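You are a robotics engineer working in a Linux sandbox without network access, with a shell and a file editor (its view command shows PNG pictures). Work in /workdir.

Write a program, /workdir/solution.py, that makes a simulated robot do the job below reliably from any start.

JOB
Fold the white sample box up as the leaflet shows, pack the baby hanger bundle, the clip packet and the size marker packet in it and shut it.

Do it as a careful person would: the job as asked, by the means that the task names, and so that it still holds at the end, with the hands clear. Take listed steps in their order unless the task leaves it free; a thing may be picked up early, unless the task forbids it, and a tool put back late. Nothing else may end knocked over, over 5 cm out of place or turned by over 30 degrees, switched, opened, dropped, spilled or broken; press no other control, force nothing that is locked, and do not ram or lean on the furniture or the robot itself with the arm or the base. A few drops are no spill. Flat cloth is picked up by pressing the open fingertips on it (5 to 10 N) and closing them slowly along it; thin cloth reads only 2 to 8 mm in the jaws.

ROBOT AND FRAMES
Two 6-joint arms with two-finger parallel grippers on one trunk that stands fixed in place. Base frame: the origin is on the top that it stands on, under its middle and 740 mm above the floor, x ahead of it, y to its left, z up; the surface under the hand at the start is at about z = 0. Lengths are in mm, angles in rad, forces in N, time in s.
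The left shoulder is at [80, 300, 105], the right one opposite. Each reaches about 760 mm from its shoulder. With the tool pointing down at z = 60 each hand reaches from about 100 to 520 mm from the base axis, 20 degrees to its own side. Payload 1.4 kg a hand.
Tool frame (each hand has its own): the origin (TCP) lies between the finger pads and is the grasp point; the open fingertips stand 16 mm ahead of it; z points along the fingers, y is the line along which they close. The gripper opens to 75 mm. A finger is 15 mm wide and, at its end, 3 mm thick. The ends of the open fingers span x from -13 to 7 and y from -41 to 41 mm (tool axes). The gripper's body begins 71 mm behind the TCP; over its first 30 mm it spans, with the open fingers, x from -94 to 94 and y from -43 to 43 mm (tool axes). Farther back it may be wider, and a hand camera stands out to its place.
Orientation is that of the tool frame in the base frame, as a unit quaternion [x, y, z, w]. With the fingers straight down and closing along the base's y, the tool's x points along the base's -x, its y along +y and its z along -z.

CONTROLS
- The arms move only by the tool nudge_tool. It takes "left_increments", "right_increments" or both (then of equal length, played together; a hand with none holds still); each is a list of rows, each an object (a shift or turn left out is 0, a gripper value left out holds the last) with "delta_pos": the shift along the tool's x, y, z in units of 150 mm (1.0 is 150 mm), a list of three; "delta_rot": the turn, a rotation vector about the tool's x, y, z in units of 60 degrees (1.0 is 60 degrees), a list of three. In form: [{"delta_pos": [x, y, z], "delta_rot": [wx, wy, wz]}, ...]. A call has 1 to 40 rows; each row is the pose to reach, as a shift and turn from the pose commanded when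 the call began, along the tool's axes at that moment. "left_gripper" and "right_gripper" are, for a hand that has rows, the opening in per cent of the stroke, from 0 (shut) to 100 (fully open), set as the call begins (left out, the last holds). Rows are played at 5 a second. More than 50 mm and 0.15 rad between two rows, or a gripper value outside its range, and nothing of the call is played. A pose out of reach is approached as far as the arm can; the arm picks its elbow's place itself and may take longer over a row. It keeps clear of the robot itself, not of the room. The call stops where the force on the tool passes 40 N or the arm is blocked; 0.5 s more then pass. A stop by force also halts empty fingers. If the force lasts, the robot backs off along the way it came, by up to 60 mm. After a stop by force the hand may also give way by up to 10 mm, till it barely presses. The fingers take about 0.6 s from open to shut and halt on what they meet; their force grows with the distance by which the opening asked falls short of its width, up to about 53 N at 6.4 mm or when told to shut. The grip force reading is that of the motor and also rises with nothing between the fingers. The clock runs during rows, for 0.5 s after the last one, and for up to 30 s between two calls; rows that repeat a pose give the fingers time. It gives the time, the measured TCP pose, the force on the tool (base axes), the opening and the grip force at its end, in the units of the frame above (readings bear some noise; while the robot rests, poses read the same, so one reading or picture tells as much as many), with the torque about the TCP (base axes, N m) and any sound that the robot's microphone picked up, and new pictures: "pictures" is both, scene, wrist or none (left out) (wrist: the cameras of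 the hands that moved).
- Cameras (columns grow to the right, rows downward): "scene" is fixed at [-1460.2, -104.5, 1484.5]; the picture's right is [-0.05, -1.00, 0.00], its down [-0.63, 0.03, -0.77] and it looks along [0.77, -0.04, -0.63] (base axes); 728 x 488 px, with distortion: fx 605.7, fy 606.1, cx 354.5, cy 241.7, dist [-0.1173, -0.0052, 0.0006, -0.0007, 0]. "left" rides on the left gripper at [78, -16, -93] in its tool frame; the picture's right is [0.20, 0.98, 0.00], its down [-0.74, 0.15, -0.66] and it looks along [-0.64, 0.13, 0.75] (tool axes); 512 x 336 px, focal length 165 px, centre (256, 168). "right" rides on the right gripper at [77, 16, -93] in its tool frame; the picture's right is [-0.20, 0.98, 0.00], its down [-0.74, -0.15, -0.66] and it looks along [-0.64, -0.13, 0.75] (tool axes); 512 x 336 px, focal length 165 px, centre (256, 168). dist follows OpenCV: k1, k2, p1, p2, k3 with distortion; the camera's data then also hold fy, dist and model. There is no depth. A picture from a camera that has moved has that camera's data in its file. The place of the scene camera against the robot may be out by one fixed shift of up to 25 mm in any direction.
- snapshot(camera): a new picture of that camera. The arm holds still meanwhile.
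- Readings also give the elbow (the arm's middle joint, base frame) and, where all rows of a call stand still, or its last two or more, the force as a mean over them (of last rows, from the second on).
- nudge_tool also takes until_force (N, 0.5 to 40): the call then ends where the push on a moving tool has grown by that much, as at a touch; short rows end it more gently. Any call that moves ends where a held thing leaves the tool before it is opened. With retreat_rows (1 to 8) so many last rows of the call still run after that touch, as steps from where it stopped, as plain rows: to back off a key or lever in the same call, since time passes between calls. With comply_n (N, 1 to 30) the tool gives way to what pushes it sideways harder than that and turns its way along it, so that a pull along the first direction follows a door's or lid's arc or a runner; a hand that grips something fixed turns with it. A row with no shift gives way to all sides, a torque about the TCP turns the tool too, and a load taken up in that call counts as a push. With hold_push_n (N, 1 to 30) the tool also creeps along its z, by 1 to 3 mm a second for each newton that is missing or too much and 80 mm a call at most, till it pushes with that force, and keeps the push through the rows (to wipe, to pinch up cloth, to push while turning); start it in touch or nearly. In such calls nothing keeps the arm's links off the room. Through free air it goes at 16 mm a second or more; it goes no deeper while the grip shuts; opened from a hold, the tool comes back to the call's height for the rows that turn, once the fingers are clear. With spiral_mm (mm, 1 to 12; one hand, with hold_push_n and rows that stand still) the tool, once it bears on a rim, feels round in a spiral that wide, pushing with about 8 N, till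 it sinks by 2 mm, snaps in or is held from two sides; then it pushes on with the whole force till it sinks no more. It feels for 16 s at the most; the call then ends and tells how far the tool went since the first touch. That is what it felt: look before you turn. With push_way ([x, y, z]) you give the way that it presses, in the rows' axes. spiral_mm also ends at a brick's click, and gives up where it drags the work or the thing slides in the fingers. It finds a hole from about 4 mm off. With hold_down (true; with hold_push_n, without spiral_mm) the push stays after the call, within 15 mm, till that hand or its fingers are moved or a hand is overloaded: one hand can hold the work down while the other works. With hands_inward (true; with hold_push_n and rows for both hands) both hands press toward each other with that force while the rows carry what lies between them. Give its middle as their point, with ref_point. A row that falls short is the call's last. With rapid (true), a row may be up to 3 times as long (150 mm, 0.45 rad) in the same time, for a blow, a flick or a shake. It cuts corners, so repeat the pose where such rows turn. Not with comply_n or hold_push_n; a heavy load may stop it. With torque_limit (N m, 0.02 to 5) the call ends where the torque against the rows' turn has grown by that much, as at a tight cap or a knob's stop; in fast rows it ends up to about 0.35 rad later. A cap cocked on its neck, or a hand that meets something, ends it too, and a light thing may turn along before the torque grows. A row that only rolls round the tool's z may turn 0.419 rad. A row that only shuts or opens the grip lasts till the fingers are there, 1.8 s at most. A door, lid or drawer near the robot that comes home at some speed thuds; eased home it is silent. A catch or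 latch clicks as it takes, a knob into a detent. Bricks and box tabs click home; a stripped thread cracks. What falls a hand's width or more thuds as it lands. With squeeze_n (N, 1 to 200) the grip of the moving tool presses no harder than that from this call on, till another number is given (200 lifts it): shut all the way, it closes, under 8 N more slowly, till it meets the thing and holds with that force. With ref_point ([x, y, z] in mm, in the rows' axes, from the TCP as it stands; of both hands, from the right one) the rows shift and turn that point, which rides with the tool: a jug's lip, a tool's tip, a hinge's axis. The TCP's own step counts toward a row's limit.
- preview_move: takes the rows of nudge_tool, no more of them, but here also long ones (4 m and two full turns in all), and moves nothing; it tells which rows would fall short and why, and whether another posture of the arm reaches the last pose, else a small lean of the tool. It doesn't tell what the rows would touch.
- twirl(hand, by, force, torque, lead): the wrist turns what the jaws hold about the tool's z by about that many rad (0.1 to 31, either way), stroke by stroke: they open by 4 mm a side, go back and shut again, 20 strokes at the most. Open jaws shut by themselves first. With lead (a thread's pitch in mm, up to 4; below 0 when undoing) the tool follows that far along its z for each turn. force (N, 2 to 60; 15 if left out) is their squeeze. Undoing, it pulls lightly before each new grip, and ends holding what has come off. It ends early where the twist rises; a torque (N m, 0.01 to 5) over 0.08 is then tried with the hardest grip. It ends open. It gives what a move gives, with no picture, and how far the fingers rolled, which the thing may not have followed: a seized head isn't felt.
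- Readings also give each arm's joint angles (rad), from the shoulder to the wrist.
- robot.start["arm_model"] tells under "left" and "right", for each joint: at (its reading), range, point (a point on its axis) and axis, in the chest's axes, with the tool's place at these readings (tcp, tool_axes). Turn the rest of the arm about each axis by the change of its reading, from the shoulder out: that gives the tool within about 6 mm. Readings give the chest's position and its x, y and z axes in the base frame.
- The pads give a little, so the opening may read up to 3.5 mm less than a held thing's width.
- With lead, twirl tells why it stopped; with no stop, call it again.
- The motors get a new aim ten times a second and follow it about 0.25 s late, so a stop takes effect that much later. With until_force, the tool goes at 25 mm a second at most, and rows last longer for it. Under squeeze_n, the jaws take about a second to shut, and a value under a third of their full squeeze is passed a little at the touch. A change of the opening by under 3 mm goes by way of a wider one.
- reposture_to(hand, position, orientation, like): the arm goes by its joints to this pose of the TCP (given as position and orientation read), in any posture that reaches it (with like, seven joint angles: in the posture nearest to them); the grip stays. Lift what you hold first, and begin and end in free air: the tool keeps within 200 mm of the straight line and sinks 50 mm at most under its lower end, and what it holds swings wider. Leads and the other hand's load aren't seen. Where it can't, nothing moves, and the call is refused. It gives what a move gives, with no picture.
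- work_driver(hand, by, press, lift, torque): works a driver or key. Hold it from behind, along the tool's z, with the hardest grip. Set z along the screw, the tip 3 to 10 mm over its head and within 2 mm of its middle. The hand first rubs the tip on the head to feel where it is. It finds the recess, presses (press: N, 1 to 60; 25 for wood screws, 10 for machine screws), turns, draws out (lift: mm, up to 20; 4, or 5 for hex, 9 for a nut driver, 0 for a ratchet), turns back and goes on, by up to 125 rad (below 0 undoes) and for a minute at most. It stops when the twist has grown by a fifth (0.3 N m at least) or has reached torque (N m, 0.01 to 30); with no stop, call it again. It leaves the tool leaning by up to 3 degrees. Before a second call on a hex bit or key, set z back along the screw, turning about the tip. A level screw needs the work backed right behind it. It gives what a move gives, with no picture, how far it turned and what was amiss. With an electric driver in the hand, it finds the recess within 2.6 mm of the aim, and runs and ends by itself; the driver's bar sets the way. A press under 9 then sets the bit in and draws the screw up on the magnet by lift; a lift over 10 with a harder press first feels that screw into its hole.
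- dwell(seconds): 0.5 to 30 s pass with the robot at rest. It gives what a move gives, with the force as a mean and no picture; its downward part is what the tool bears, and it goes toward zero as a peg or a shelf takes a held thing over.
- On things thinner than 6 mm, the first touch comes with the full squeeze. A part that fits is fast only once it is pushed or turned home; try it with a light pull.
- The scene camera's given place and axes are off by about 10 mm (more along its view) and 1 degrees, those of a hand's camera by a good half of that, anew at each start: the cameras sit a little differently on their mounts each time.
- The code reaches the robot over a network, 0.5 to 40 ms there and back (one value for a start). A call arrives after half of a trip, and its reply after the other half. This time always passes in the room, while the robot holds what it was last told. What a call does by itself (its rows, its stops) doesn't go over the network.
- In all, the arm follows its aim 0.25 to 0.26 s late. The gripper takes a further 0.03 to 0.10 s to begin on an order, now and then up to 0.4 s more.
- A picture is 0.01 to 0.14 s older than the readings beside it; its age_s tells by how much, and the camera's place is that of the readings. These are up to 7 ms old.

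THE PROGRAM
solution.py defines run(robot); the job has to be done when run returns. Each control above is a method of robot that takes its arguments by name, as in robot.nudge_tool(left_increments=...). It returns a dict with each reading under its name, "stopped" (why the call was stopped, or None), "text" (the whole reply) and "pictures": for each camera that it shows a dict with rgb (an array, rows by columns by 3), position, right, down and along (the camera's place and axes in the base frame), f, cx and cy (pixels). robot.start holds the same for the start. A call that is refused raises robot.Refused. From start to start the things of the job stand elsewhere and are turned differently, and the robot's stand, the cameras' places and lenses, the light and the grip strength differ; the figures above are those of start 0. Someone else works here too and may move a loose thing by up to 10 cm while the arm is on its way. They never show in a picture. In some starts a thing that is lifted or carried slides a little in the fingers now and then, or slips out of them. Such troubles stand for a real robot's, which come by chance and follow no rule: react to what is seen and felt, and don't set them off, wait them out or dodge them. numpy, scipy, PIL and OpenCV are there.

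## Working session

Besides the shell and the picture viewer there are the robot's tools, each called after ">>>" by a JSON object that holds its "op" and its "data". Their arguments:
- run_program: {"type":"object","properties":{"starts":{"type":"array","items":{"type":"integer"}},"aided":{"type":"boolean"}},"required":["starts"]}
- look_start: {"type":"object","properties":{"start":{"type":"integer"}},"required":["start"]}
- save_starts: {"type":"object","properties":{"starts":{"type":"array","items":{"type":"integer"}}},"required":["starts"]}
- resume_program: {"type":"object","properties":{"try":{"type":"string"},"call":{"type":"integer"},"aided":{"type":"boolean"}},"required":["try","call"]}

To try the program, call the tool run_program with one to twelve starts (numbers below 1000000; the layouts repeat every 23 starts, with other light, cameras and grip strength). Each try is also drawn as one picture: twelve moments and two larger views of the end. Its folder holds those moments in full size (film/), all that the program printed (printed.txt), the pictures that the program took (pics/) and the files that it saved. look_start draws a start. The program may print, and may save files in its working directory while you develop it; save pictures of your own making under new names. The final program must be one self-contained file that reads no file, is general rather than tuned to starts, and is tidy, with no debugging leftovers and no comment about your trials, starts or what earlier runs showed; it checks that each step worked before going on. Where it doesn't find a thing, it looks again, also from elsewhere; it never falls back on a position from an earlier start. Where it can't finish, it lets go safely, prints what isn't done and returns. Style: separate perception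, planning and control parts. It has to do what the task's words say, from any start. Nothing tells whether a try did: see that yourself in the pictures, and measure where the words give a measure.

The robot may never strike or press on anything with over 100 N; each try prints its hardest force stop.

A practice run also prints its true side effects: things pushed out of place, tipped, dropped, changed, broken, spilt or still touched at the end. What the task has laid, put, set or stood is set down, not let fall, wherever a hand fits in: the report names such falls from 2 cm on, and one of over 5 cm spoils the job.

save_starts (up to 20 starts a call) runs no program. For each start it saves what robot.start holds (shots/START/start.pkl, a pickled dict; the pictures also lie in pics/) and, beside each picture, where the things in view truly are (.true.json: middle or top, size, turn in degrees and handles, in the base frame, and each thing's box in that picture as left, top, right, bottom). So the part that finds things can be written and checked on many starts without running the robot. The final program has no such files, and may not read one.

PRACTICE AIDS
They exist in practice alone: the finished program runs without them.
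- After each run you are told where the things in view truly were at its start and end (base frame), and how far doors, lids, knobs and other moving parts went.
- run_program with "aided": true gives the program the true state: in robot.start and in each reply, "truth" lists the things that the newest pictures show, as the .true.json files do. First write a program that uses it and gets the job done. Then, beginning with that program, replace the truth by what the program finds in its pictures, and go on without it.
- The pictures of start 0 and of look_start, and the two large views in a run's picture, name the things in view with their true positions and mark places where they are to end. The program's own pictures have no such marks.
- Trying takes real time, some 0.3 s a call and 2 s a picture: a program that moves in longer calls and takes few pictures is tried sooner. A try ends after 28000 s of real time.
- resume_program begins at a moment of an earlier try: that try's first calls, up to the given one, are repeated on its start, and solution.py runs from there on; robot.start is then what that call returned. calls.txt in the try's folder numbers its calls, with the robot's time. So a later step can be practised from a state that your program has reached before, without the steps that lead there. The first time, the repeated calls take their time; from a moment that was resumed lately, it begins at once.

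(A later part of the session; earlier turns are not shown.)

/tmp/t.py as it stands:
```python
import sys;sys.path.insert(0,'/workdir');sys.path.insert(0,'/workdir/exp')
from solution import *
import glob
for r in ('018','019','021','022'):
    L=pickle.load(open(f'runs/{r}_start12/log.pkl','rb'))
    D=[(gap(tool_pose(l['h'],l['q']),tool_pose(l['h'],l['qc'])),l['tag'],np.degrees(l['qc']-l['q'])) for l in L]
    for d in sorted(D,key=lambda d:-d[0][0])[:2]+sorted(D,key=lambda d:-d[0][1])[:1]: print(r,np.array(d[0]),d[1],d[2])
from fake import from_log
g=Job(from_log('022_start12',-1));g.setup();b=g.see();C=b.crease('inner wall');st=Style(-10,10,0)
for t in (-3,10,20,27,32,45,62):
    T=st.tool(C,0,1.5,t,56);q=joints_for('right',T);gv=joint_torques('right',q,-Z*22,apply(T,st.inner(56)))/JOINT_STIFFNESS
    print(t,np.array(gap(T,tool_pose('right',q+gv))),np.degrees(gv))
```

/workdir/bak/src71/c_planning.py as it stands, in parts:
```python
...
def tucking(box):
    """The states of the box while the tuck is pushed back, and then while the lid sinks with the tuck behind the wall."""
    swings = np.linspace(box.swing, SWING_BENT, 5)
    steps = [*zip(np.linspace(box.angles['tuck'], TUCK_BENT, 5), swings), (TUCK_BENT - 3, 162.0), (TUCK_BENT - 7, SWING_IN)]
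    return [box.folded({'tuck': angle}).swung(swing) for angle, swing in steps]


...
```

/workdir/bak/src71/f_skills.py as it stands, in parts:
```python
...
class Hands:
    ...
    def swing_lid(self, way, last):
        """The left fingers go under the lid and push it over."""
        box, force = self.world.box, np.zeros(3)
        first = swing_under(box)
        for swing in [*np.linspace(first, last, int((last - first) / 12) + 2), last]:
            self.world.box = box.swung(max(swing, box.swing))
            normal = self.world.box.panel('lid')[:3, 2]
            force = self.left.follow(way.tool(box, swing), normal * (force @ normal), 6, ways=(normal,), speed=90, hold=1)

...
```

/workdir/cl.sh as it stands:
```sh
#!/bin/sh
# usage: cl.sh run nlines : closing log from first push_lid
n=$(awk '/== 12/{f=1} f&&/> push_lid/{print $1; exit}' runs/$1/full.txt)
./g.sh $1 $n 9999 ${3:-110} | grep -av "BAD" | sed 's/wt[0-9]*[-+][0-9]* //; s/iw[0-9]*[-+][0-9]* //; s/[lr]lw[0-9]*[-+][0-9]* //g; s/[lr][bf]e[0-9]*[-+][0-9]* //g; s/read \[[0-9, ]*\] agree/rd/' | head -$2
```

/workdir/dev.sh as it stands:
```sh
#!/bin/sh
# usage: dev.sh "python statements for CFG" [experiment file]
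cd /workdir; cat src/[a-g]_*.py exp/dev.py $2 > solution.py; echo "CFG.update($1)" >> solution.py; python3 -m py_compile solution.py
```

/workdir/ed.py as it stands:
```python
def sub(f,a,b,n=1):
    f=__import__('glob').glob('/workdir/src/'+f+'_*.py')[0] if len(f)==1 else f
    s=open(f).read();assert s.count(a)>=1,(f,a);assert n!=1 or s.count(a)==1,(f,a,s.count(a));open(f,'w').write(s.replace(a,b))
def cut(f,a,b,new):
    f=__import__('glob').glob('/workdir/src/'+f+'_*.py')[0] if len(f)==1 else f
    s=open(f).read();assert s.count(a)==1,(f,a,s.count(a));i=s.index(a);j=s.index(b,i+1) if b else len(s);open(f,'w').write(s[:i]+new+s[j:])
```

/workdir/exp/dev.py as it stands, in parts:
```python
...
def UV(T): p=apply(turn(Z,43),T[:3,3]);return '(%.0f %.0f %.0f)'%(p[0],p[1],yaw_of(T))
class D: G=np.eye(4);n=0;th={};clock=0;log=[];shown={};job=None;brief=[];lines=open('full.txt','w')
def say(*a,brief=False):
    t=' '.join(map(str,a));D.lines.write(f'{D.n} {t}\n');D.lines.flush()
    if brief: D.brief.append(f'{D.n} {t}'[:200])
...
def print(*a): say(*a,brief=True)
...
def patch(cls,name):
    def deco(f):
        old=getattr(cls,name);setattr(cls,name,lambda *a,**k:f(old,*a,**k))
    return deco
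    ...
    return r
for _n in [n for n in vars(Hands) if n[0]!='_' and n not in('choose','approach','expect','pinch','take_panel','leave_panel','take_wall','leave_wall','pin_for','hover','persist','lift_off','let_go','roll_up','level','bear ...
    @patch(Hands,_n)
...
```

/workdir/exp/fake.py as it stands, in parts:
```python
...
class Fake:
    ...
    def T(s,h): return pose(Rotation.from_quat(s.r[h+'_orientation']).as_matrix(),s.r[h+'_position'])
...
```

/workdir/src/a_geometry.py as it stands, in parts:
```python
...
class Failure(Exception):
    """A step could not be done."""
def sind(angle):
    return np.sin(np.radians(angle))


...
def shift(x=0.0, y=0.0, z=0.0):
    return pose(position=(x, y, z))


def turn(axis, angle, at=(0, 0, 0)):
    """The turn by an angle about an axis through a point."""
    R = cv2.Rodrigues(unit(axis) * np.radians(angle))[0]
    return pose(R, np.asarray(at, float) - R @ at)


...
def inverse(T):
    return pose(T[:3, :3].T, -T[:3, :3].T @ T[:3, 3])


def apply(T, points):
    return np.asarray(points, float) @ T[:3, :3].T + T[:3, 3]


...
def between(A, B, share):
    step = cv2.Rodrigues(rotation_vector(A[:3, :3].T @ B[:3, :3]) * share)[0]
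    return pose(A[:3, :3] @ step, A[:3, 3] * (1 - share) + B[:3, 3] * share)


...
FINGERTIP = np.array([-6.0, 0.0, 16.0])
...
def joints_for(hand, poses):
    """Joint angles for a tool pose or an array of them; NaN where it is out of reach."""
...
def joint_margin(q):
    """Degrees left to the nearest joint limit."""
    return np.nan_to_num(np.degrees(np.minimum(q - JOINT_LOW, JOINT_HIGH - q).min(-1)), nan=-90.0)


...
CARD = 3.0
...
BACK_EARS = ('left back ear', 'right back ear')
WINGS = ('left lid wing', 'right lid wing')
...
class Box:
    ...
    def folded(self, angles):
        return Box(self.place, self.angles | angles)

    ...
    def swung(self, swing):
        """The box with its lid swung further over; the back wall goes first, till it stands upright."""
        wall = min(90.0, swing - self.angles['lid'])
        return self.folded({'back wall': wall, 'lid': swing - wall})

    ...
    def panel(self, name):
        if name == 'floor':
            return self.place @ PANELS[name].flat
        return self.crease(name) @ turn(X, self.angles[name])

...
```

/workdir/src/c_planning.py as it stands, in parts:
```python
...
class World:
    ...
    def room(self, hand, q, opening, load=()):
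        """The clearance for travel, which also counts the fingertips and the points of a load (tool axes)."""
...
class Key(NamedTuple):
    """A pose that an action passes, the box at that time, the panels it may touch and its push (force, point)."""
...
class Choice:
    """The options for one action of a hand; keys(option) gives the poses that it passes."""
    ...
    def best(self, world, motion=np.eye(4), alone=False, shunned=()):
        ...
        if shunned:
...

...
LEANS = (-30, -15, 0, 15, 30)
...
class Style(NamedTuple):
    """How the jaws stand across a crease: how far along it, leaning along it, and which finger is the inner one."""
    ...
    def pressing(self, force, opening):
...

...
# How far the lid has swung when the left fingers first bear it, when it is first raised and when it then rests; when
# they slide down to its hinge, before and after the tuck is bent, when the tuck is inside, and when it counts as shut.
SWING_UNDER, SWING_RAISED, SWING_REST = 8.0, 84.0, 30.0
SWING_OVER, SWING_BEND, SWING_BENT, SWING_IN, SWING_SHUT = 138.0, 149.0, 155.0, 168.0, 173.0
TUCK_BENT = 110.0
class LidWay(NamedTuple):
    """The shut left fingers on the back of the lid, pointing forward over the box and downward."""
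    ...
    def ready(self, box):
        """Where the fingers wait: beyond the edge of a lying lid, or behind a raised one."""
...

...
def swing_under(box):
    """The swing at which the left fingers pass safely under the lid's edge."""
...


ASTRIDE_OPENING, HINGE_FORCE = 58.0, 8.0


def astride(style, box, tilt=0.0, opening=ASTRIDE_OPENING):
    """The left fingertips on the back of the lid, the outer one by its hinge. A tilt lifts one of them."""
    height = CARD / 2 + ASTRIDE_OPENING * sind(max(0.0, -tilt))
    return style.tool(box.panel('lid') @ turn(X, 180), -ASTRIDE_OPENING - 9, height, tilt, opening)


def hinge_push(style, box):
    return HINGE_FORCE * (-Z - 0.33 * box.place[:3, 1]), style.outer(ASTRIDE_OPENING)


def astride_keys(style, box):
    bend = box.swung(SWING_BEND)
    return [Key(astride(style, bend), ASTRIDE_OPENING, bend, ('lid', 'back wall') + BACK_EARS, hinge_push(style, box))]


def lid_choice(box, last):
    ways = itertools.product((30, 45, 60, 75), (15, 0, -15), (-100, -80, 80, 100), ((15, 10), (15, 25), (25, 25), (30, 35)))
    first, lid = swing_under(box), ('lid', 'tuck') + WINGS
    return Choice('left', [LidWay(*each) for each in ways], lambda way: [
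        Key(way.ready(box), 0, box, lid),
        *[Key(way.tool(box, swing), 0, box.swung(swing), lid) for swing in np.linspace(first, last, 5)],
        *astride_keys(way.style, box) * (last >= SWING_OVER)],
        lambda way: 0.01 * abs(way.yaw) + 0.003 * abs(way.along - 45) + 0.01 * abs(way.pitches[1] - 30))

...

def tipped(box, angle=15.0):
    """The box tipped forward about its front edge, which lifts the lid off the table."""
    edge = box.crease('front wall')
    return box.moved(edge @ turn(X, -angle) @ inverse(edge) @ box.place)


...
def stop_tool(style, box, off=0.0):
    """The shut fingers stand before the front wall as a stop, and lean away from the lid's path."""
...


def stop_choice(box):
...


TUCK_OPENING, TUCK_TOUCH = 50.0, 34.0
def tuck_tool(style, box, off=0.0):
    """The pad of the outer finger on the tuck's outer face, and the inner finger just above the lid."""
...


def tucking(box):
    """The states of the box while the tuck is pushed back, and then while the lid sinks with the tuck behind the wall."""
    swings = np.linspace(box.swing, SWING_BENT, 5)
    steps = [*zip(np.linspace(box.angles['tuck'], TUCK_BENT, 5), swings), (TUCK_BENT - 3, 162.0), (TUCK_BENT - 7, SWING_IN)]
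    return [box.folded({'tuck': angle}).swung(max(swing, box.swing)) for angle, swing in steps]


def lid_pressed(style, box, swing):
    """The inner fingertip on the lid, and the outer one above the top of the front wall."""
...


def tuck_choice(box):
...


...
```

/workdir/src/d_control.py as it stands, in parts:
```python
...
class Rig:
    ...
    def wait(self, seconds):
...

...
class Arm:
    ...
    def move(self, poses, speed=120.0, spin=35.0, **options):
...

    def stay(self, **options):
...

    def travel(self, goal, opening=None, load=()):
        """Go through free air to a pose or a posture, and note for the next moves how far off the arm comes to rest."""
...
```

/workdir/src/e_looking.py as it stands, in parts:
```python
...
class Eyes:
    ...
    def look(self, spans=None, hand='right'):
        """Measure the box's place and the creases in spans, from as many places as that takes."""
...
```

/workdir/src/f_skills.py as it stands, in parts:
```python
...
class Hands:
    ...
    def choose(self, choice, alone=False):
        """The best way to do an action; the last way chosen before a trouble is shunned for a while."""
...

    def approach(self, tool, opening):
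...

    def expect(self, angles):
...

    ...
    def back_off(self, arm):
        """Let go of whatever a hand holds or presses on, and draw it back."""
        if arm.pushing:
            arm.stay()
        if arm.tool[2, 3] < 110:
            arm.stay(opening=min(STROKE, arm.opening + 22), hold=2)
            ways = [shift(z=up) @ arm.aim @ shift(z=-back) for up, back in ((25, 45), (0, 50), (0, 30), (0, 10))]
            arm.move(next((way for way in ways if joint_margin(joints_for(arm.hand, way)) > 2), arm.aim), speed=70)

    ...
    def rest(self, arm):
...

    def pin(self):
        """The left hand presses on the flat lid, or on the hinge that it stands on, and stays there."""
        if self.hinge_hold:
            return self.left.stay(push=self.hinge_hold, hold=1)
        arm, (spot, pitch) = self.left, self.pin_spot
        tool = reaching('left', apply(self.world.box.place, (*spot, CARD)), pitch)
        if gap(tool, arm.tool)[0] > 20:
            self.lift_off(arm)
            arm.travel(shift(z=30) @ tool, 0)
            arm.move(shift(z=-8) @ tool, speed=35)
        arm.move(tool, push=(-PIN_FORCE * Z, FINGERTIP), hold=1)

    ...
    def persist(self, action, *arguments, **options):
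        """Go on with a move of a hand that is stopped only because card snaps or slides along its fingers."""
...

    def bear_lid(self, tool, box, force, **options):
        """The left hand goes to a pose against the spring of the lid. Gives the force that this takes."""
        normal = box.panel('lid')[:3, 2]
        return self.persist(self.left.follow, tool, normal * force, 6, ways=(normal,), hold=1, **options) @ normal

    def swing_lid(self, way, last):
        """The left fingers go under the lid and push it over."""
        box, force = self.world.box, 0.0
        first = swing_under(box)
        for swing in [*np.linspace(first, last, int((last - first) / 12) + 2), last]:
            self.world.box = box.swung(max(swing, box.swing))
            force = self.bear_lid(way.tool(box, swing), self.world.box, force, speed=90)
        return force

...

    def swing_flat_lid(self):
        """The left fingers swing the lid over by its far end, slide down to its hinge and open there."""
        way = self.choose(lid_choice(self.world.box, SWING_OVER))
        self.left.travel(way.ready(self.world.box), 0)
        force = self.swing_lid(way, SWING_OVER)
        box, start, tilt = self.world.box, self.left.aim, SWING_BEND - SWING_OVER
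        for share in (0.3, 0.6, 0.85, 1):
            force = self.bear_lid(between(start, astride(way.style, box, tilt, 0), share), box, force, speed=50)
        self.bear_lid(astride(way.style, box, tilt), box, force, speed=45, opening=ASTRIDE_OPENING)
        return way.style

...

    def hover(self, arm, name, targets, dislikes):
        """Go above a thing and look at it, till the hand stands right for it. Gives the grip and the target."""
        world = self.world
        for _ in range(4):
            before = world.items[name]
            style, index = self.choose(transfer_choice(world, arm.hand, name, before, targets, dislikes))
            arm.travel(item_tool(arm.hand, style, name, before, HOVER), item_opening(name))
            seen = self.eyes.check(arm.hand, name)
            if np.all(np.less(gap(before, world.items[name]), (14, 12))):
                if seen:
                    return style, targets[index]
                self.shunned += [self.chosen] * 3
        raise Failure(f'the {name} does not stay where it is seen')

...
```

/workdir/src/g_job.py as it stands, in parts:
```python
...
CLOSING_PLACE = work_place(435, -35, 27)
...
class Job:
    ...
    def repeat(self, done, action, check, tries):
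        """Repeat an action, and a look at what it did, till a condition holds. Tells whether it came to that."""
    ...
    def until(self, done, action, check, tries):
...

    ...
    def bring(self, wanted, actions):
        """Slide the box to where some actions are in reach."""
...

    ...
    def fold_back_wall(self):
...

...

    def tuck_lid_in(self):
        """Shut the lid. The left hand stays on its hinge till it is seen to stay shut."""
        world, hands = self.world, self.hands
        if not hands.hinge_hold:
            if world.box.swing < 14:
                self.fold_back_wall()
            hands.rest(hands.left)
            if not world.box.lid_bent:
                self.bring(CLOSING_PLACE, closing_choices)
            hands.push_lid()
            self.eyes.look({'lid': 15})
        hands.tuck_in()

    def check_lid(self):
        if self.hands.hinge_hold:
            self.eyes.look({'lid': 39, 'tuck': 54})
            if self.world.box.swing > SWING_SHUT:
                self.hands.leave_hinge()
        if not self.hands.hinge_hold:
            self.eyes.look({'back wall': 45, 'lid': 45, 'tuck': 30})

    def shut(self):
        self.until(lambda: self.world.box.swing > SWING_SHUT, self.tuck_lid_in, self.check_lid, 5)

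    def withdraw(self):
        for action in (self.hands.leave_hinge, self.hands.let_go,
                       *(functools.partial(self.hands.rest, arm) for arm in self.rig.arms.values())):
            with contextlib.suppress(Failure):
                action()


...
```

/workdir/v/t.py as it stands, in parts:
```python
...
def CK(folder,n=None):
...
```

```bash
cd /workdir; grep -n "def lid_bent" -A3 src/a_geometry.py; grep -n "def swung" -A6 src/a_geometry.py; python3 - <<'E'
from ed import *
cut('c','ASTRIDE_OPENING, HINGE_FORCE = ','def tipped(box','''ASTRIDE_OPENING, HINGE_GAP = 58.0, 6.0
HINGE_FORCES, HINGE_MOMENT = (4.5, 8.0), 80.0


def on_lid(style, box, radius, opening=0.0):
    """The inner left fingertip on the back of the lid. The hand leans, as far as it can, as it will at SWING_BEND."""
    return style.tool(box.panel('lid') @ turn(X, 180), -radius, CARD / 2, min(SWING_BEND - box.swing, 25.0), opening)


def astride(style, box):
    """The open left fingers on the lid; at SWING_BEND the outer one comes down by the hinge."""
    return on_lid(style, box, HINGE_GAP + ASTRIDE_OPENING, ASTRIDE_OPENING)


def sliding_down(way, box):
    """The poses in which the shut left fingers slide from the lid's far end toward its hinge."""
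    start, end = way.tool(box, box.swing), on_lid(way.style, box, HINGE_GAP + ASTRIDE_OPENING)
    return [between(start, end, share) for share in (0.3, 0.6, 0.85, 1)]


def hinge_push(style, box, force=max(HINGE_FORCES), opening=ASTRIDE_OPENING):
    """Down on the hinge, and forward against the spring of the back wall."""
    return -force * Z - 2.6 * box.place[:3, 1], style.outer(opening)


def astride_keys(style, box):
    over, bend, touched = box.swung(SWING_OVER), box.swung(SWING_BEND), ('lid', 'back wall') + BACK_EARS
    return [Key(astride(style, over), ASTRIDE_OPENING, over, touched),
            Key(astride(style, bend), ASTRIDE_OPENING, bend, touched, hinge_push(style, box))]


def lid_choice(box, last):
    ways = itertools.product((30, 45, 60, 75), (15, 0, -15), (-100, -80, 80, 100), ((15, 10), (15, 25), (25, 25), (30, 35)))
    first, over, lid = swing_under(box), box.swung(SWING_OVER), ('lid', 'tuck') + WINGS

    def keys(way):
        swinging = [Key(way.ready(box), 0, box, lid)] + [Key(way.tool(box, swing), 0, box.swung(swing), lid)
                                                         for swing in np.linspace(first, last, 5)]
        if last < SWING_OVER:
            return swinging
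        return swinging + [Key(sliding_down(way, over)[-1], 0, over, lid)] + astride_keys(way.style, box)

    return Choice('left', [LidWay(*each) for each in ways], keys,
                  lambda way: 0.01 * abs(way.yaw) + 0.003 * abs(way.along - 45) + 0.01 * abs(way.pitches[1] - 30))


def hinge_swings(box):
    """The states of a box whose lid is bent already, while its back wall is pushed upright."""
    return [box.folded({'back wall': angle}) for angle in np.linspace(max(box.angles['back wall'] - 15, 30), 90, 6)]


def hinge_choice(box):
    return Choice('left', [Style(*each) for each in itertools.product((15, 45), LEANS, (0, 1))], lambda style: [
        *[Key(on_lid(style, each, HINGE_GAP), 0, each, ('lid', 'back wall')) for each in hinge_swings(box)],
        *astride_keys(style, box)], Style.dislike)


''')
sub('c','''    return [box.folded({'tuck': angle}).swung(max(swing, box.swing)) for angle, swing in steps]''','''    return [box.folded({'tuck': angle}).swung(swing) for angle, swing in steps]''')
sub('c','''# they slide down to its hinge, before and after the tuck is bent, when the tuck is inside, and when it counts as shut.
SWING_UNDER, SWING_RAISED, SWING_REST = 8.0, 84.0, 30.0
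SWING_OVER, SWING_BEND, SWING_BENT, SWING_IN, SWING_SHUT = 138.0, 149.0, 155.0, 168.0, 173.0''','''# they slide down to its hinge, before and after the tuck is bent, when it hangs too low for that, when the tuck is
# inside, and when it counts as shut.
SWING_UNDER, SWING_RAISED, SWING_REST = 8.0, 84.0, 30.0
SWING_OVER, SWING_BEND, SWING_BENT, SWING_LOW, SWING_IN, SWING_SHUT = 138.0, 149.0, 155.0, 157.0, 168.0, 173.0''')
cut('f','    def bear_lid(','    def swing_lid(','''    def bear_lid(self, tool, force, sliding=False, **options):
        """The left hand goes to a pose against the spring of the lid, and if sliding also against its friction.
        Gives the force that this takes, in the lid's axes."""
        axes = self.world.box.panel('lid')[:3, :3]
        return self.persist(self.left.follow, tool, axes @ force, 6, ways=axes.T[2 - sliding:], hold=1, **options) @ axes

''')
sub('f','''        box, force = self.world.box, 0.0
        first = swing_under''','''        box, force = self.world.box, np.zeros(3)
        first = swing_under''')
sub('f','self.bear_lid(way.tool(box, swing), self.world.box, force, speed=90)','self.bear_lid(way.tool(box, swing), force, speed=90)')
cut('f','    def swing_flat_lid(','    def hover(','''    def hinge_gap(self, style):
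        """How far from the hinge the outer left fingertip is, along the lid."""
        return apply(inverse(self.world.box.panel('lid')) @ self.left.tool, style.outer(ASTRIDE_OPENING))[1]

    def swing_flat_lid(self):
        """The left fingers swing the lid over by its far end, slide down and open. The outer one comes down only when
        it is right by the hinge, or it would press the lid shut too soon."""
        way = self.choose(lid_choice(self.world.box, SWING_OVER))
        self.left.travel(way.ready(self.world.box), 0)
        force, box, style = self.swing_lid(way, SWING_OVER), self.world.box, way.style
        inner = style.inner(ASTRIDE_OPENING)
        for tool in sliding_down(way, box):
            force = self.bear_lid(tool, force, True, speed=50)
        for jaws in [{'opening': ASTRIDE_OPENING}] + [{}] * 5:
            force = self.bear_lid(astride(style, box), force, True, point=inner, speed=45, **jaws)
            if abs(self.hinge_gap(style) - HINGE_GAP) < 2.5:
                break
        self.world.box = box = box.swung(SWING_BEND)
        self.bear_lid(astride(style, box), force + 1.5 * Z, point=inner, speed=25)
        return style

    def swing_bent_lid(self):
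        """A lid that has been bent before is pushed by its hinge, or its wings would land on the back ears."""
        style, steps, force = self.choose(hinge_choice(self.world.box)), hinge_swings(self.world.box), np.zeros(3)
        self.left.travel(on_lid(style, steps[0], HINGE_GAP), 0)
        for self.world.box in steps[1:] + steps[-1:]:
            force = self.bear_lid(on_lid(style, self.world.box, HINGE_GAP), force, True, speed=40)
        self.persist(self.left.stay, push=hinge_push(style, self.world.box, opening=0.0), hold=1)
        self.world.box = box = self.world.box.swung(SWING_BEND)
        self.persist(self.left.move, astride(style, box), speed=45, opening=ASTRIDE_OPENING, push=hinge_push(style, box), hold=1)
        return style

    def push_lid(self):
        """The left hand swings the lid over while the right one keeps the box from sliding. It then stays there:
        one fingertip pins the box by the hinge, and the other keeps the lid from rising."""
        box = self.world.box
        stop = self.choose(stop_choice(box))
        self.approach(stop_tool(stop, box, 40), 0)
        self.right.move(stop_tool(stop, box), speed=50)
        style = self.swing_bent_lid() if box.lid_bent else self.swing_flat_lid()
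        self.hinge_hold = hinge_push(style, box, np.clip(HINGE_MOMENT / max(self.hinge_gap(style), 1.0), *HINGE_FORCES))
        self.pin()
        self.persist(self.right.move, stop_tool(stop, box, 40), speed=50)

    def ease_hinge(self):
        """The left hand presses less, so that the lid rises."""
        force, point = self.hinge_hold
        self.hinge_hold = force * (1, 1, 0.7), point
        self.persist(self.left.move, shift(z=1.5) @ self.left.aim, push=self.hinge_hold, hold=2)

    def tuck_in(self):
        """The right hand pushes the tuck back till it hangs inside the front wall, and lowers the lid. It presses the
        lid home for a while, so that its crease sets."""
        arm, box, backward = self.right, self.world.box, self.world.box.place[:3, 1]
        style, force = self.choose(tuck_choice(box)), np.zeros(3)
        outer = style.outer(TUCK_OPENING)
        self.pin()
        self.persist(arm.travel, tuck_tool(style, box, 20), TUCK_OPENING)
        for step in tucking(box):
            for _ in range(2):
                force = self.persist(arm.follow, tuck_tool(style, step), force, 10, outer, (backward, Z), speed=40, hold=1)
            if (apply(arm.aim, outer) - apply(arm.tool, outer)) @ backward > 8:
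                self.expect({'lid': SWING_IN - 90})
                raise Failure('the tuck is caught on the front wall')
        self.world.box = box.folded({'tuck': 90.0}).swung(180)
        for swing, press in ((SWING_IN + 2, 2), (175, 4), (180, 6)):
            self.persist(arm.move, lid_pressed(style, box, swing), speed=25, push=style.pressing(press, TUCK_OPENING), hold=1)
        self.persist(arm.stay, push=(-14 * Z, FINGERTIP), hold=1)
        self.rig.wait(10)
        self.persist(arm.stay)
        self.persist(arm.move, shift(*55 * Z - 20 * backward) @ lid_pressed(style, box, 180), speed=40)

    def leave_hinge(self):
        if self.hinge_hold:
            self.hinge_hold = None
            self.persist(self.left.stay)
            self.persist(self.left.move, shift(*25 * self.world.box.place[:3, 1] + 50 * Z) @ self.left.aim, speed=50)

''')
sub('f','''            return self.left.stay(push=self.hinge_hold, hold=1)''','''            return self.persist(self.left.stay, push=self.hinge_hold, hold=1)''')
sub('f','''        if arm.tool[2, 3] < 110:
''','''        if arm.tool[2, 3] < 110 or self.world.room(arm.hand, arm.joints, arm.opening) < 5:
''')
cut('g','    def tuck_lid_in(','    def withdraw(','''    def tuck_lid_in(self):
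        """Shut the lid. The left hand stays on its hinge till it is seen to stay shut."""
        world, hands = self.world, self.hands
        if not hands.hinge_hold:
            if world.box.swing < 14:
                self.fold_back_wall()
            hands.rest(hands.left)
            if not world.box.lid_bent:
                self.bring(CLOSING_PLACE, closing_choices)
            hands.push_lid()
            self.eyes.look({'lid': 24})
        self.repeat(lambda: world.box.swing < SWING_LOW, hands.ease_hinge, lambda: self.eyes.look({'lid': 24}), 2)
        hands.tuck_in()
        self.check_lid()
        if world.box.swing > SWING_SHUT:
            hands.leave_hinge()

    def check_lid(self):
        self.eyes.look({'lid': 39, 'tuck': 54} if self.hands.hinge_hold else {'back wall': 45, 'lid': 45, 'tuck': 30})

    def shut(self):
        self.until(lambda: self.world.box.swing > SWING_SHUT and not self.hands.hinge_hold, self.tuck_lid_in, self.check_lid, 5)

''')
E
./dev.sh "last=12"; cat v/h.py - > v/t.py <<'E'
import time
for F in sorted(glob.glob('/workdir/runs/072_*')):
    L=[l for l in open(F+'/full.txt',errors='ignore') if '> push_lid' in l]
    if not L: continue
    w,ck=CK(F,int(L[0].split()[0]));t=time.time()
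    c=lid_choice(w.box,SWING_OVER);cost,way=c.best(w,alone=True);i=c.options.index(way)
    print(F[-2:],UV(w.box.place),round(cost,1),way,joint_margin(joints_for('left',c.tools[i])).round(),round(time.time()-t,1),end=' ')
    b=w.box.folded({'back wall':58,'lid':53});print('%.1f'%hinge_choice(b).best(w,alone=True)[0])
E
OPENBLAS_NUM_THREADS=1 python3 v/t.py
```

```text
333:    def lid_bent(self):
334-        return self.angles['lid'] > 30
335-
336-    def swung(self, swing):
336:    def swung(self, swing):
337-        """The box with its lid swung further over; the back wall goes first, till it stands upright."""
338-        wall = min(90.0, swing - self.angles['lid'])
339-        return self.folded({'back wall': wall, 'lid': swing - wall})
340-
341-    def crease(self, name):
342-        """The crease frame that a panel would have if it were not folded."""
47 (426 -9 26) 1.0 LidWay(along=45, yaw=-15, roll=80, pitches=(30, 35)) [20. 20. 44. 53. 43. 16. 19. 31. 30.] 0.5 0.1
48 (397 -12 20) 0.2 LidWay(along=60, yaw=-15, roll=80, pitches=(30, 35)) [25. 25. 48. 56. 44. 20. 28. 38. 38.] 0.4 0.0
49 (415 -27 25) 0.8 LidWay(along=75, yaw=-15, roll=100, pitches=(30, 35)) [21. 21. 38. 35. 34. 24. 20. 33. 32.] 0.5 0.0
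51 (443 -36 18) 1000.2 LidWay(along=45, yaw=-15, roll=80, pitches=(25, 25)) [ 31.  31.  50.  55.  38.   9. -90.  14.  10.] 0.4 0.0
54 (420 -30 19) 2.5 LidWay(along=45, yaw=15, roll=-80, pitches=(30, 35)) [18. 18. 43. 47. 44. 17. 15. 27. 27.] 0.5 0.0
57 (435 30 26) 0.3 LidWay(along=60, yaw=-15, roll=80, pitches=(30, 35)) [26. 26. 49. 58. 39. 10. 18. 36. 36.] 0.5 0.0
60 (423 -8 26) 0.5 LidWay(along=75, yaw=-15, roll=80, pitches=(30, 35)) [27. 27. 51. 56. 40. 14. 19. 34. 34.] 0.5 0.0
62 (424 -11 26) 1.7 LidWay(along=30, yaw=-15, roll=100, pitches=(30, 35)) [17. 17. 34. 32. 32. 26. 19. 30. 30.] 0.5 0.0
64 (421 -26 20) 0.3 LidWay(along=45, yaw=-15, roll=100, pitches=(30, 35)) [26. 26. 42. 38. 37. 11.  9. 32. 30.] 0.5 0.0
65 (416 -25 19) 0.4 LidWay(along=45, yaw=-15, roll=80, pitches=(25, 25)) [25. 25. 46. 55. 51. 32. 13. 34. 32.] 0.5 0.0
66 (413 -25 26) 0.7 LidWay(along=60, yaw=-15, roll=80, pitches=(30, 35)) [20. 20. 44. 53. 45. 21. 23. 30. 30.] 0.5 0.0
```

```bash
cd /workdir; python3 - <<'E'
from ed import *
sub('c','''def on_lid(style, box, radius, opening=0.0):
    """The inner left fingertip on the back of the lid. The hand leans, as far as it can, as it will at SWING_BEND."""
    return style.tool(box.panel('lid') @ turn(X, 180), -radius, CARD / 2, min(SWING_BEND - box.swing, 25.0), opening)''','''def on_lid(style, box, radius, opening=0.0, most_tilt=25.0):
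    """The inner left fingertip on the back of the lid. The hand tilts toward how it will stand at SWING_BEND."""
    return style.tool(box.panel('lid') @ turn(X, 180), -radius, CARD / 2, min(SWING_BEND - box.swing, most_tilt), opening)''')
sub('c','on_lid(way.style, box, HINGE_GAP + ASTRIDE_OPENING)\n','on_lid(way.style, box, HINGE_GAP + ASTRIDE_OPENING, most_tilt=3.0)\n')
E
./dev.sh "last=12"; OPENBLAS_NUM_THREADS=1 python3 v/t.py; ./cl.sh 072_start51 50 130 | tail -32 | cut -c1-90
```

```text
47 (426 -9 26) 1.0 LidWay(along=45, yaw=-15, roll=80, pitches=(30, 35)) [20. 20. 44. 53. 43. 16. 30. 31. 30.] 0.7 0.1
48 (397 -12 20) 0.2 LidWay(along=60, yaw=-15, roll=80, pitches=(30, 35)) [25. 25. 48. 56. 44. 20. 37. 38. 38.] 0.7 0.0
49 (415 -27 25) 0.4 LidWay(along=75, yaw=-15, roll=100, pitches=(30, 35)) [21. 21. 38. 35. 34. 24. 32. 33. 32.] 0.7 0.0
51 (443 -36 18) 0.2 LidWay(along=45, yaw=-15, roll=80, pitches=(25, 25)) [31. 31. 50. 55. 38.  9. 19. 14. 10.] 0.7 0.0
54 (420 -30 19) 0.2 LidWay(along=45, yaw=-15, roll=80, pitches=(25, 25)) [25. 25. 46. 55. 50. 30. 35. 31. 29.] 0.7 0.0
57 (435 30 26) 0.3 LidWay(along=60, yaw=-15, roll=80, pitches=(30, 35)) [26. 26. 49. 58. 39. 10. 35. 36. 36.] 0.7 0.0
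60 (423 -8 26) 0.5 LidWay(along=75, yaw=-15, roll=80, pitches=(30, 35)) [27. 27. 51. 56. 40. 14. 33. 34. 34.] 0.7 0.0
62 (424 -11 26) 0.3 LidWay(along=75, yaw=-15, roll=80, pitches=(25, 25)) [20. 20. 41. 53. 51. 36. 34. 34. 34.] 0.7 0.0
64 (421 -26 20) 0.3 LidWay(along=45, yaw=-15, roll=100, pitches=(30, 35)) [26. 26. 42. 38. 37. 11. 35. 32. 30.] 0.7 0.0
65 (416 -25 19) 0.3 LidWay(along=45, yaw=-15, roll=80, pitches=(25, 25)) [25. 25. 46. 55. 51. 32. 36. 34. 32.] 0.6 0.0
66 (413 -25 26) 0.7 LidWay(along=60, yaw=-15, roll=80, pitches=(30, 35)) [20. 20. 44. 53. 45. 21. 30. 30. 30.] 0.6 0.0
910 l91 [44 -14 156] e[0 1 -1]1d F[-2 12 -2] g0.0 l=49
911 l91 [44 -15 156] e[0 1 -1]1d F[-2 12 -2] g0.0 
912 l91 [41 -6 138] e[1 -6 -4]1d F[1 1 -2] g0.0 (442 -35 18) l=53
913 l91 [35 13 141] e[0 -4 15]3d F[-2 10 -2] g0.0 l=45
913 trying again, as the left hand cannot reach where it is needed
918 rd 0.91/43 err(3.7 -0.0 0.6) bw90+3 
921 rd 0.88/113 err(-0.4 0.0 0.6) l49+19 t70+7 
924 rd 0.89/176 err(-0.2 0.5 0.5) 
924 > rest left
925 > push_lid
925 choice 0.5 S(-60, 30, 1)
929 r59 [59 -96 14] e[-1 -1 -6]1d F[1 -6 -1] g0.1 (436 -32 19)
929 > swing_bent_lid
929 choice 0.0 S(15, 0, 0)
931 l91 [16 96 99] e[0 0 7]2d F[1 4 1] g58.0 bw=76
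932 l91 [16 86 98] e[0 -2 5]2d F[0 7 1] g58.0 bw=81
933 l91 [16 77 96] e[0 -4 5]2d F[-1 7 2] g57.6 bw=87 lbe=89 rbe=89
934 l91 [16 69 94] e[0 -3 4]2d F[-1 8 1] g57.6 bw=90 l=36
935 l91 [15 66 92] e[0 -2 4]1d F[0 10 1] g57.6 (439 -35 20) l=42
936 l91 [15 66 92] e[0 -2 4]1d F[0 10 2] g57.6 
937 l62 [15 58 82] e[0 -5 2]2d F[0 9 7] g57.5 l=58 t=70
938 r64 [62 -134 38] e[3 -1 -2]1d F[-2 5 -1] g0.1 
940 rd 0.56/49 err(0.3 -0.5 0.5) 
943 rd 0.81/180 err(0.7 0.0 0.8) 
943 > tuck_in
943 choice 0.8 S(-20, 20, 1)
946 r75 [22 -59 137] e[0 -1 1]0d F[3 -5 3] g49.9 t=73
947 r75 [22 -59 136] e[0 -1 0]1d F[1 -4 2] g49.9 t=74
948 r75 [21 -60 127] e[-1 -2 -1]1d F[2 0 1] g49.8 l=62 t=78
949 r75 [21 -60 127] e[-1 -2 -1]1d F[1 0 2] g49.8 
950 r75 [21 -56 122] e[-1 -1 1]1d F[1 0 2] g49.8 t=89
951 r75 [21 -55 121] e[0 0 0]1d F[0 -1 2] g49.8 t=90
```

```bash
cd /workdir; cat v/h.py - > v/t.py <<'E'
def old(style, box, tilt):
    height = CARD / 2 + ASTRIDE_OPENING * sind(max(0.0, -tilt))
    return style.tool(box.panel('lid') @ turn(X, 180), -ASTRIDE_OPENING - 6, height, tilt, ASTRIDE_OPENING)
for F in sorted(glob.glob('/workdir/runs/072_*'))[:6]:
    L=[l for l in open(F+'/full.txt',errors='ignore') if '> push_lid' in l]
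    if not L: continue
    w,ck=CK(F,int(L[0].split()[0]))
    r=[]
    for bw,l in ((30,35),(45,35),(55,35),(65,35),(33,53),(45,53),(58,53),(90,53),(90,77)):
        b=w.box.folded({'back wall':bw,'lid':l})
        c=Choice('left', [Style(*each) for each in itertools.product((15, 45), LEANS, (0, 1))], lambda style: [Key(old(style,b,-6),58,b,('lid','back wall'))])
        r.append(round(c.best(w,alone=True)[0],1))
    print(F[-2:],*r)
E
OPENBLAS_NUM_THREADS=1 python3 v/t.py; for s in 54 64 65; do echo "## $s"; ./cl.sh 072_start$s 400 130 | grep -a -B3 -A9 "swing_bent" | cut -c1-80 | head -30; done
```

```text
47 1000.0 1000.0 5.3 0.0 1000.0 0.0 0.0 0.0 1000.0
48 1000.0 1000.0 0.7 0.0 1000.0 0.0 0.0 0.0 0.2
49 1000.0 1000.0 5.3 0.0 1000.0 0.0 0.0 0.0 1000.0
51 1000.0 1000.0 5.5 0.0 1000.0 0.0 0.0 0.0 1000.0
54 1000.0 1000.0 5.9 0.0 1000.0 0.1 0.0 0.0 1000.0
## 54
## 64
## 65
932 > push_lid
932 choice 0.5 S(-60, 30, 1)
936 r59 [61 -96 15] e[-2 -1 -4]1d F[3 -6 0] g0.0 (429 64 31)
936 > swing_bent_lid
936 choice 1000.0 S(15, 0, 0)
936 trying again, as the left hand cannot reach where it is needed
940 rd 0.90/41 err(3.6 1.0 0.3) bw50-23 l53+39 t40+11 
943 rd 0.92/99 err(-0.9 1.1 0.4) t38+13 
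946 rd 0.52/289 err(-3.3 1.3 0.3) bw40-24 l44+45 t36-13 
949 rd 0.57/431 err(-3.0 1.5 0.3) bw40-13 l44+24 t36-27 
949 > rest left
949 > push_lid
949 choice 0.4 S(-40, 30, 1)
953 r59 [38 -96 14] e[-1 -1 -5]0d F[3 -6 0] g0.0 (416 66 33)
953 > swing_bent_lid
953 choice 2000.0 S(15, 0, 0)
953 trying again, as the left hand cannot reach where it is needed
957 rd 0.92/45 err(2.8 1.0 0.5) l44+9 t36+17 
960 rd 0.92/234 err(-0.0 0.3 0.4) t36-9 
963 rd 0.89/352 err(-0.7 0.4 0.5) 
963 > rest left
963 > push_lid
963 choice 1.9 S(-60, 30, 1)
967 r59 [60 -96 16] e[-1 -1 -4]0d F[2 -7 0] g0.0 (402 68 34)
967 > swing_bent_lid
967 choice 2000.2 S(15, -15, 1)
967 trying again, as the left hand cannot reach where it is needed
971 rd 0.93/41 err(4.1 1.7 0.5) 
974 rd 0.85/158 err(0.2 1.8 0.6) bw41-14 l45+19 t36+17 
977 rd 0.83/341 err(0.1 2.2 0.6) t36+5 
```

```bash
cd /workdir; python3 - <<'E'
from ed import *
cut('c','def on_lid(','def lid_choice(','''def astride(style, box, tilt=0.0, opening=ASTRIDE_OPENING):
    """The left fingertips on the back of the lid, the outer one by its hinge. A tilt lifts one of them."""
    height = CARD / 2 + ASTRIDE_OPENING * sind(max(0.0, -tilt))
    return style.tool(box.panel('lid') @ turn(X, 180), -ASTRIDE_OPENING - HINGE_GAP, height, tilt, opening)


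def sliding_down(way, box):
    """The poses in which the shut left fingers slide from the lid's far end toward its hinge."""
    return [between(way.tool(box, box.swing), astride(way.style, box, 3, 0), share) for share in (0.3, 0.6, 0.85, 1)]


def hinge_push(style, box, force=max(HINGE_FORCES)):
    """Down on the hinge, and forward against the spring of the back wall."""
    return -force * Z - 2.6 * box.place[:3, 1], style.outer(ASTRIDE_OPENING)


def astride_keys(style, box):
    over, bend, touched = box.swung(SWING_OVER), box.swung(SWING_BEND), ('lid', 'back wall') + BACK_EARS
    return [Key(astride(style, over, SWING_BEND - SWING_OVER), ASTRIDE_OPENING, over, touched),
            Key(astride(style, bend), ASTRIDE_OPENING, bend, touched, hinge_push(style, box))]


''')
cut('c','def hinge_swings(','def tipped(','''def hinge_swings(box):
    """The states of a box whose lid is bent already, while its back wall is pushed upright."""
    box = box.folded({'lid': SWING_OVER - 90}).swung(np.clip(box.swing - 20, 99, SWING_OVER - 20))
    return [box.swung(swing) for swing in np.linspace(box.swing, SWING_OVER, 6)]


def hinge_choice(box):
    steps = hinge_swings(box)
    return Choice('left', [Style(*each) for each in itertools.product((15, 45), LEANS, (0, 1))], lambda style: [
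        *[Key(astride(style, each, -6), ASTRIDE_OPENING, each, ('lid', 'back wall')) for each in steps],
        *astride_keys(style, steps[0])], Style.dislike)


''')
cut('f','    def swing_flat_lid(','    def ease_hinge(','''    def swing_flat_lid(self):
        """The shut left fingers swing the lid over by its far end, and slide down toward its hinge."""
        way = self.choose(lid_choice(self.world.box, SWING_OVER))
        self.left.travel(way.ready(self.world.box), 0)
        force = self.swing_lid(way, SWING_OVER)
        for tool in sliding_down(way, self.world.box):
            force = self.bear_lid(tool, force, True, speed=50)
        return way.style, force

    def swing_bent_lid(self):
        """A lid that has been bent before is pushed by its hinge, or its wings would land on the back ears."""
        style, steps, force = self.choose(hinge_choice(self.world.box)), hinge_swings(self.world.box), np.zeros(3)
        self.left.travel(astride(style, steps[0], -6), ASTRIDE_OPENING)
        for step in steps[1:] + steps[-1:]:
            self.world.box = step
            force = self.bear_lid(astride(style, step, -6), force, speed=40, point=style.outer(ASTRIDE_OPENING))
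        return style, force

    def land_on_hinge(self, style, force):
        """The inner left fingertip bears the lid, and the outer one comes down to pin the box. It has to be right by
        the hinge, or it would press the lid shut too soon."""
        box, inner = self.world.box, style.inner(ASTRIDE_OPENING)
        poised = astride(style, box, SWING_BEND - SWING_OVER)
        force = self.bear_lid(poised, force, True, point=inner, speed=45, opening=ASTRIDE_OPENING)
        for _ in range(5):
            if abs(self.hinge_gap(style) - HINGE_GAP) > 2.5:
                force = self.bear_lid(poised, force, True, point=inner)
        self.world.box = box = box.swung(SWING_BEND)
        self.bear_lid(astride(style, box), force + 1.5 * Z, point=inner, speed=25)
        self.hinge_hold = hinge_push(style, box, np.clip(HINGE_MOMENT / max(self.hinge_gap(style), 1.0), *HINGE_FORCES))
        self.pin()

    def push_lid(self):
        """The left hand swings the lid over, and stays on its hinge; till then the right one keeps the box from sliding."""
        box = self.world.box
        stop = self.choose(stop_choice(box))
        self.approach(stop_tool(stop, box, 40), 0)
        self.right.move(stop_tool(stop, box), speed=50)
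        self.land_on_hinge(*self.swing_bent_lid() if box.lid_bent else self.swing_flat_lid())
        self.persist(self.right.move, stop_tool(stop, box, 40), speed=50)

''')
E
grep -n "bear_lid" exp/dev.py | cut -c150-400; sed -i "s/'bear_lid'/'bear_lid','hinge_gap'/" exp/dev.py; cat >> exp/dev.py <<'E'
@patch(Hands,'hinge_gap')
def _(old,s,style):
    r=old(s,style);say('   hinge gap %.1f'%r);return r
@patch(Hands,'bear_lid')
def _(old,s,*a,**k):
    r=old(s,*a,**k)
    if D.step==12 and s.world.box.swing>130: say('     ff',r[1:])
    return r
E
./dev.sh "last=12"; cat all.sh; ./all.sh 4 8 2>&1 | tail -12 | cut -c1-200
```

```text
ll','pin_for','hover','persist','lift_off','let_go','roll_up','level','bear_lid')]:
#!/bin/sh
export OPENBLAS_NUM_THREADS=1
echo $* | tr ' ' '\n' | xargs -P2 -I{} sh -c 'python3 exp/fake.py {} blind > v/o{}.txt 2>&1'
for k in $*; do echo "$k: $(grep -v '^[0-9]* END' v/o$k.txt | cut -c1-110 | tail -4 | tr '\n' '|') high: $(grep -a -B3 'choice \([4-9]\|[0-9][0-9][0-9]*\)\.' v/fake$k/full.txt | grep -a '>\|choice' | grep -av '> pin\|> rest' | awk '/>/{a=$3" "$4" "$5} /choice/{if ($3>=4) printf "%s:%s; ",a,$3}')"; done
4: 466 LIMIT left [17.3 -5.2] ['push_lid', 'swing_flat_lid']|515 sim 963 real 54 cpu 53 mem 129| high: transfer right size:5.8; transfer left clip:4.9; 
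8: 516 sim 947 real 54 cpu 53 mem 128| high: transfer right clip:4.7; 
```

```bash
cd /workdir; for f in runs/072_*; do echo "${f#runs/072_}: $(awk '/== 12/{exit} /== /{s=$3} /trying again|BAD leaf/{sub(/trying again, as /,""); printf "[%s] %s; ", s, substr($0,1,70)}' $f/full.txt) $(grep -a 'sim .* real' $f/full.txt | cut -c1-40)"; done; grep -a " leaflet" runs/072_start54/full.txt | head -3;  grep -a "END" runs/072_start54/full.txt | cut -c1-400; tail -5 runs/072_start54/printed.txt | cut -c1-300
```

```text
start47: [11] 813 a move was stopped in row 8 (right hand): the force on the tool pa;  1004 sim 1759 real 2476 cpu 154 mem 262
start48: [11] 877 a move was stopped in row 5 (right hand): the held thing left the ;  994 sim 1672 real 2342 cpu 128 mem 263
start49:  1243 sim 2134 real 3155 cpu 190 mem 275
start50:  73 sim 127 real 175 cpu 12 mem 183
start51:  992 sim 1739 real 2571 cpu 141 mem 268
start54:  1203 sim 2107 real 3106 cpu 232 mem 267
start57:  983 sim 1694 real 2443 cpu 127 mem 266
start60: [11] 844 the baby hanger bundle is not in the hand; [11] 868 a move fell short; [11] 878 a move fell short;  1010 sim 1736 real 2523 cpu 132 mem 259
start62: [4] 318 a move was stopped in row 6 (left hand): the arm was blocked (hand; [7] 509 a move fell short;  959 sim 1702 real 2492 cpu 153 mem 259
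start64:  1072 sim 1828 real 2660 cpu 184 mem 266
start65: [0] 24 BAD leaflet (431 336 -42) (410 314 -43);  991 sim 1783 real 2529 cpu 193 mem 264
start66: [4] 355 a move was stopped in row 6 (left hand): the arm was blocked (hand; [7] 543 a move was stopped in row 6 (left hand): the arm was blocked (hand; [7] 561 a move fell short; [7] 574 a move was stopped in row 6 (left hand): the arm was blocked (hand;  1064 sim 1828 real 2601 cpu 151 mem 266
24  leaflet (535 258 -42) (553 249 -44)
74  leaflet (539 258 -42) (541 255 -43)
1094 trying again, as the box is not to be seen
1105 trying again, as no free path for the left arm
1203 FAIL step 12 Failure('5 tries did not do it') [('shut', 2966), ('until', 2801)]
1203 sim 2107 real 3106 cpu 232 mem 267
```

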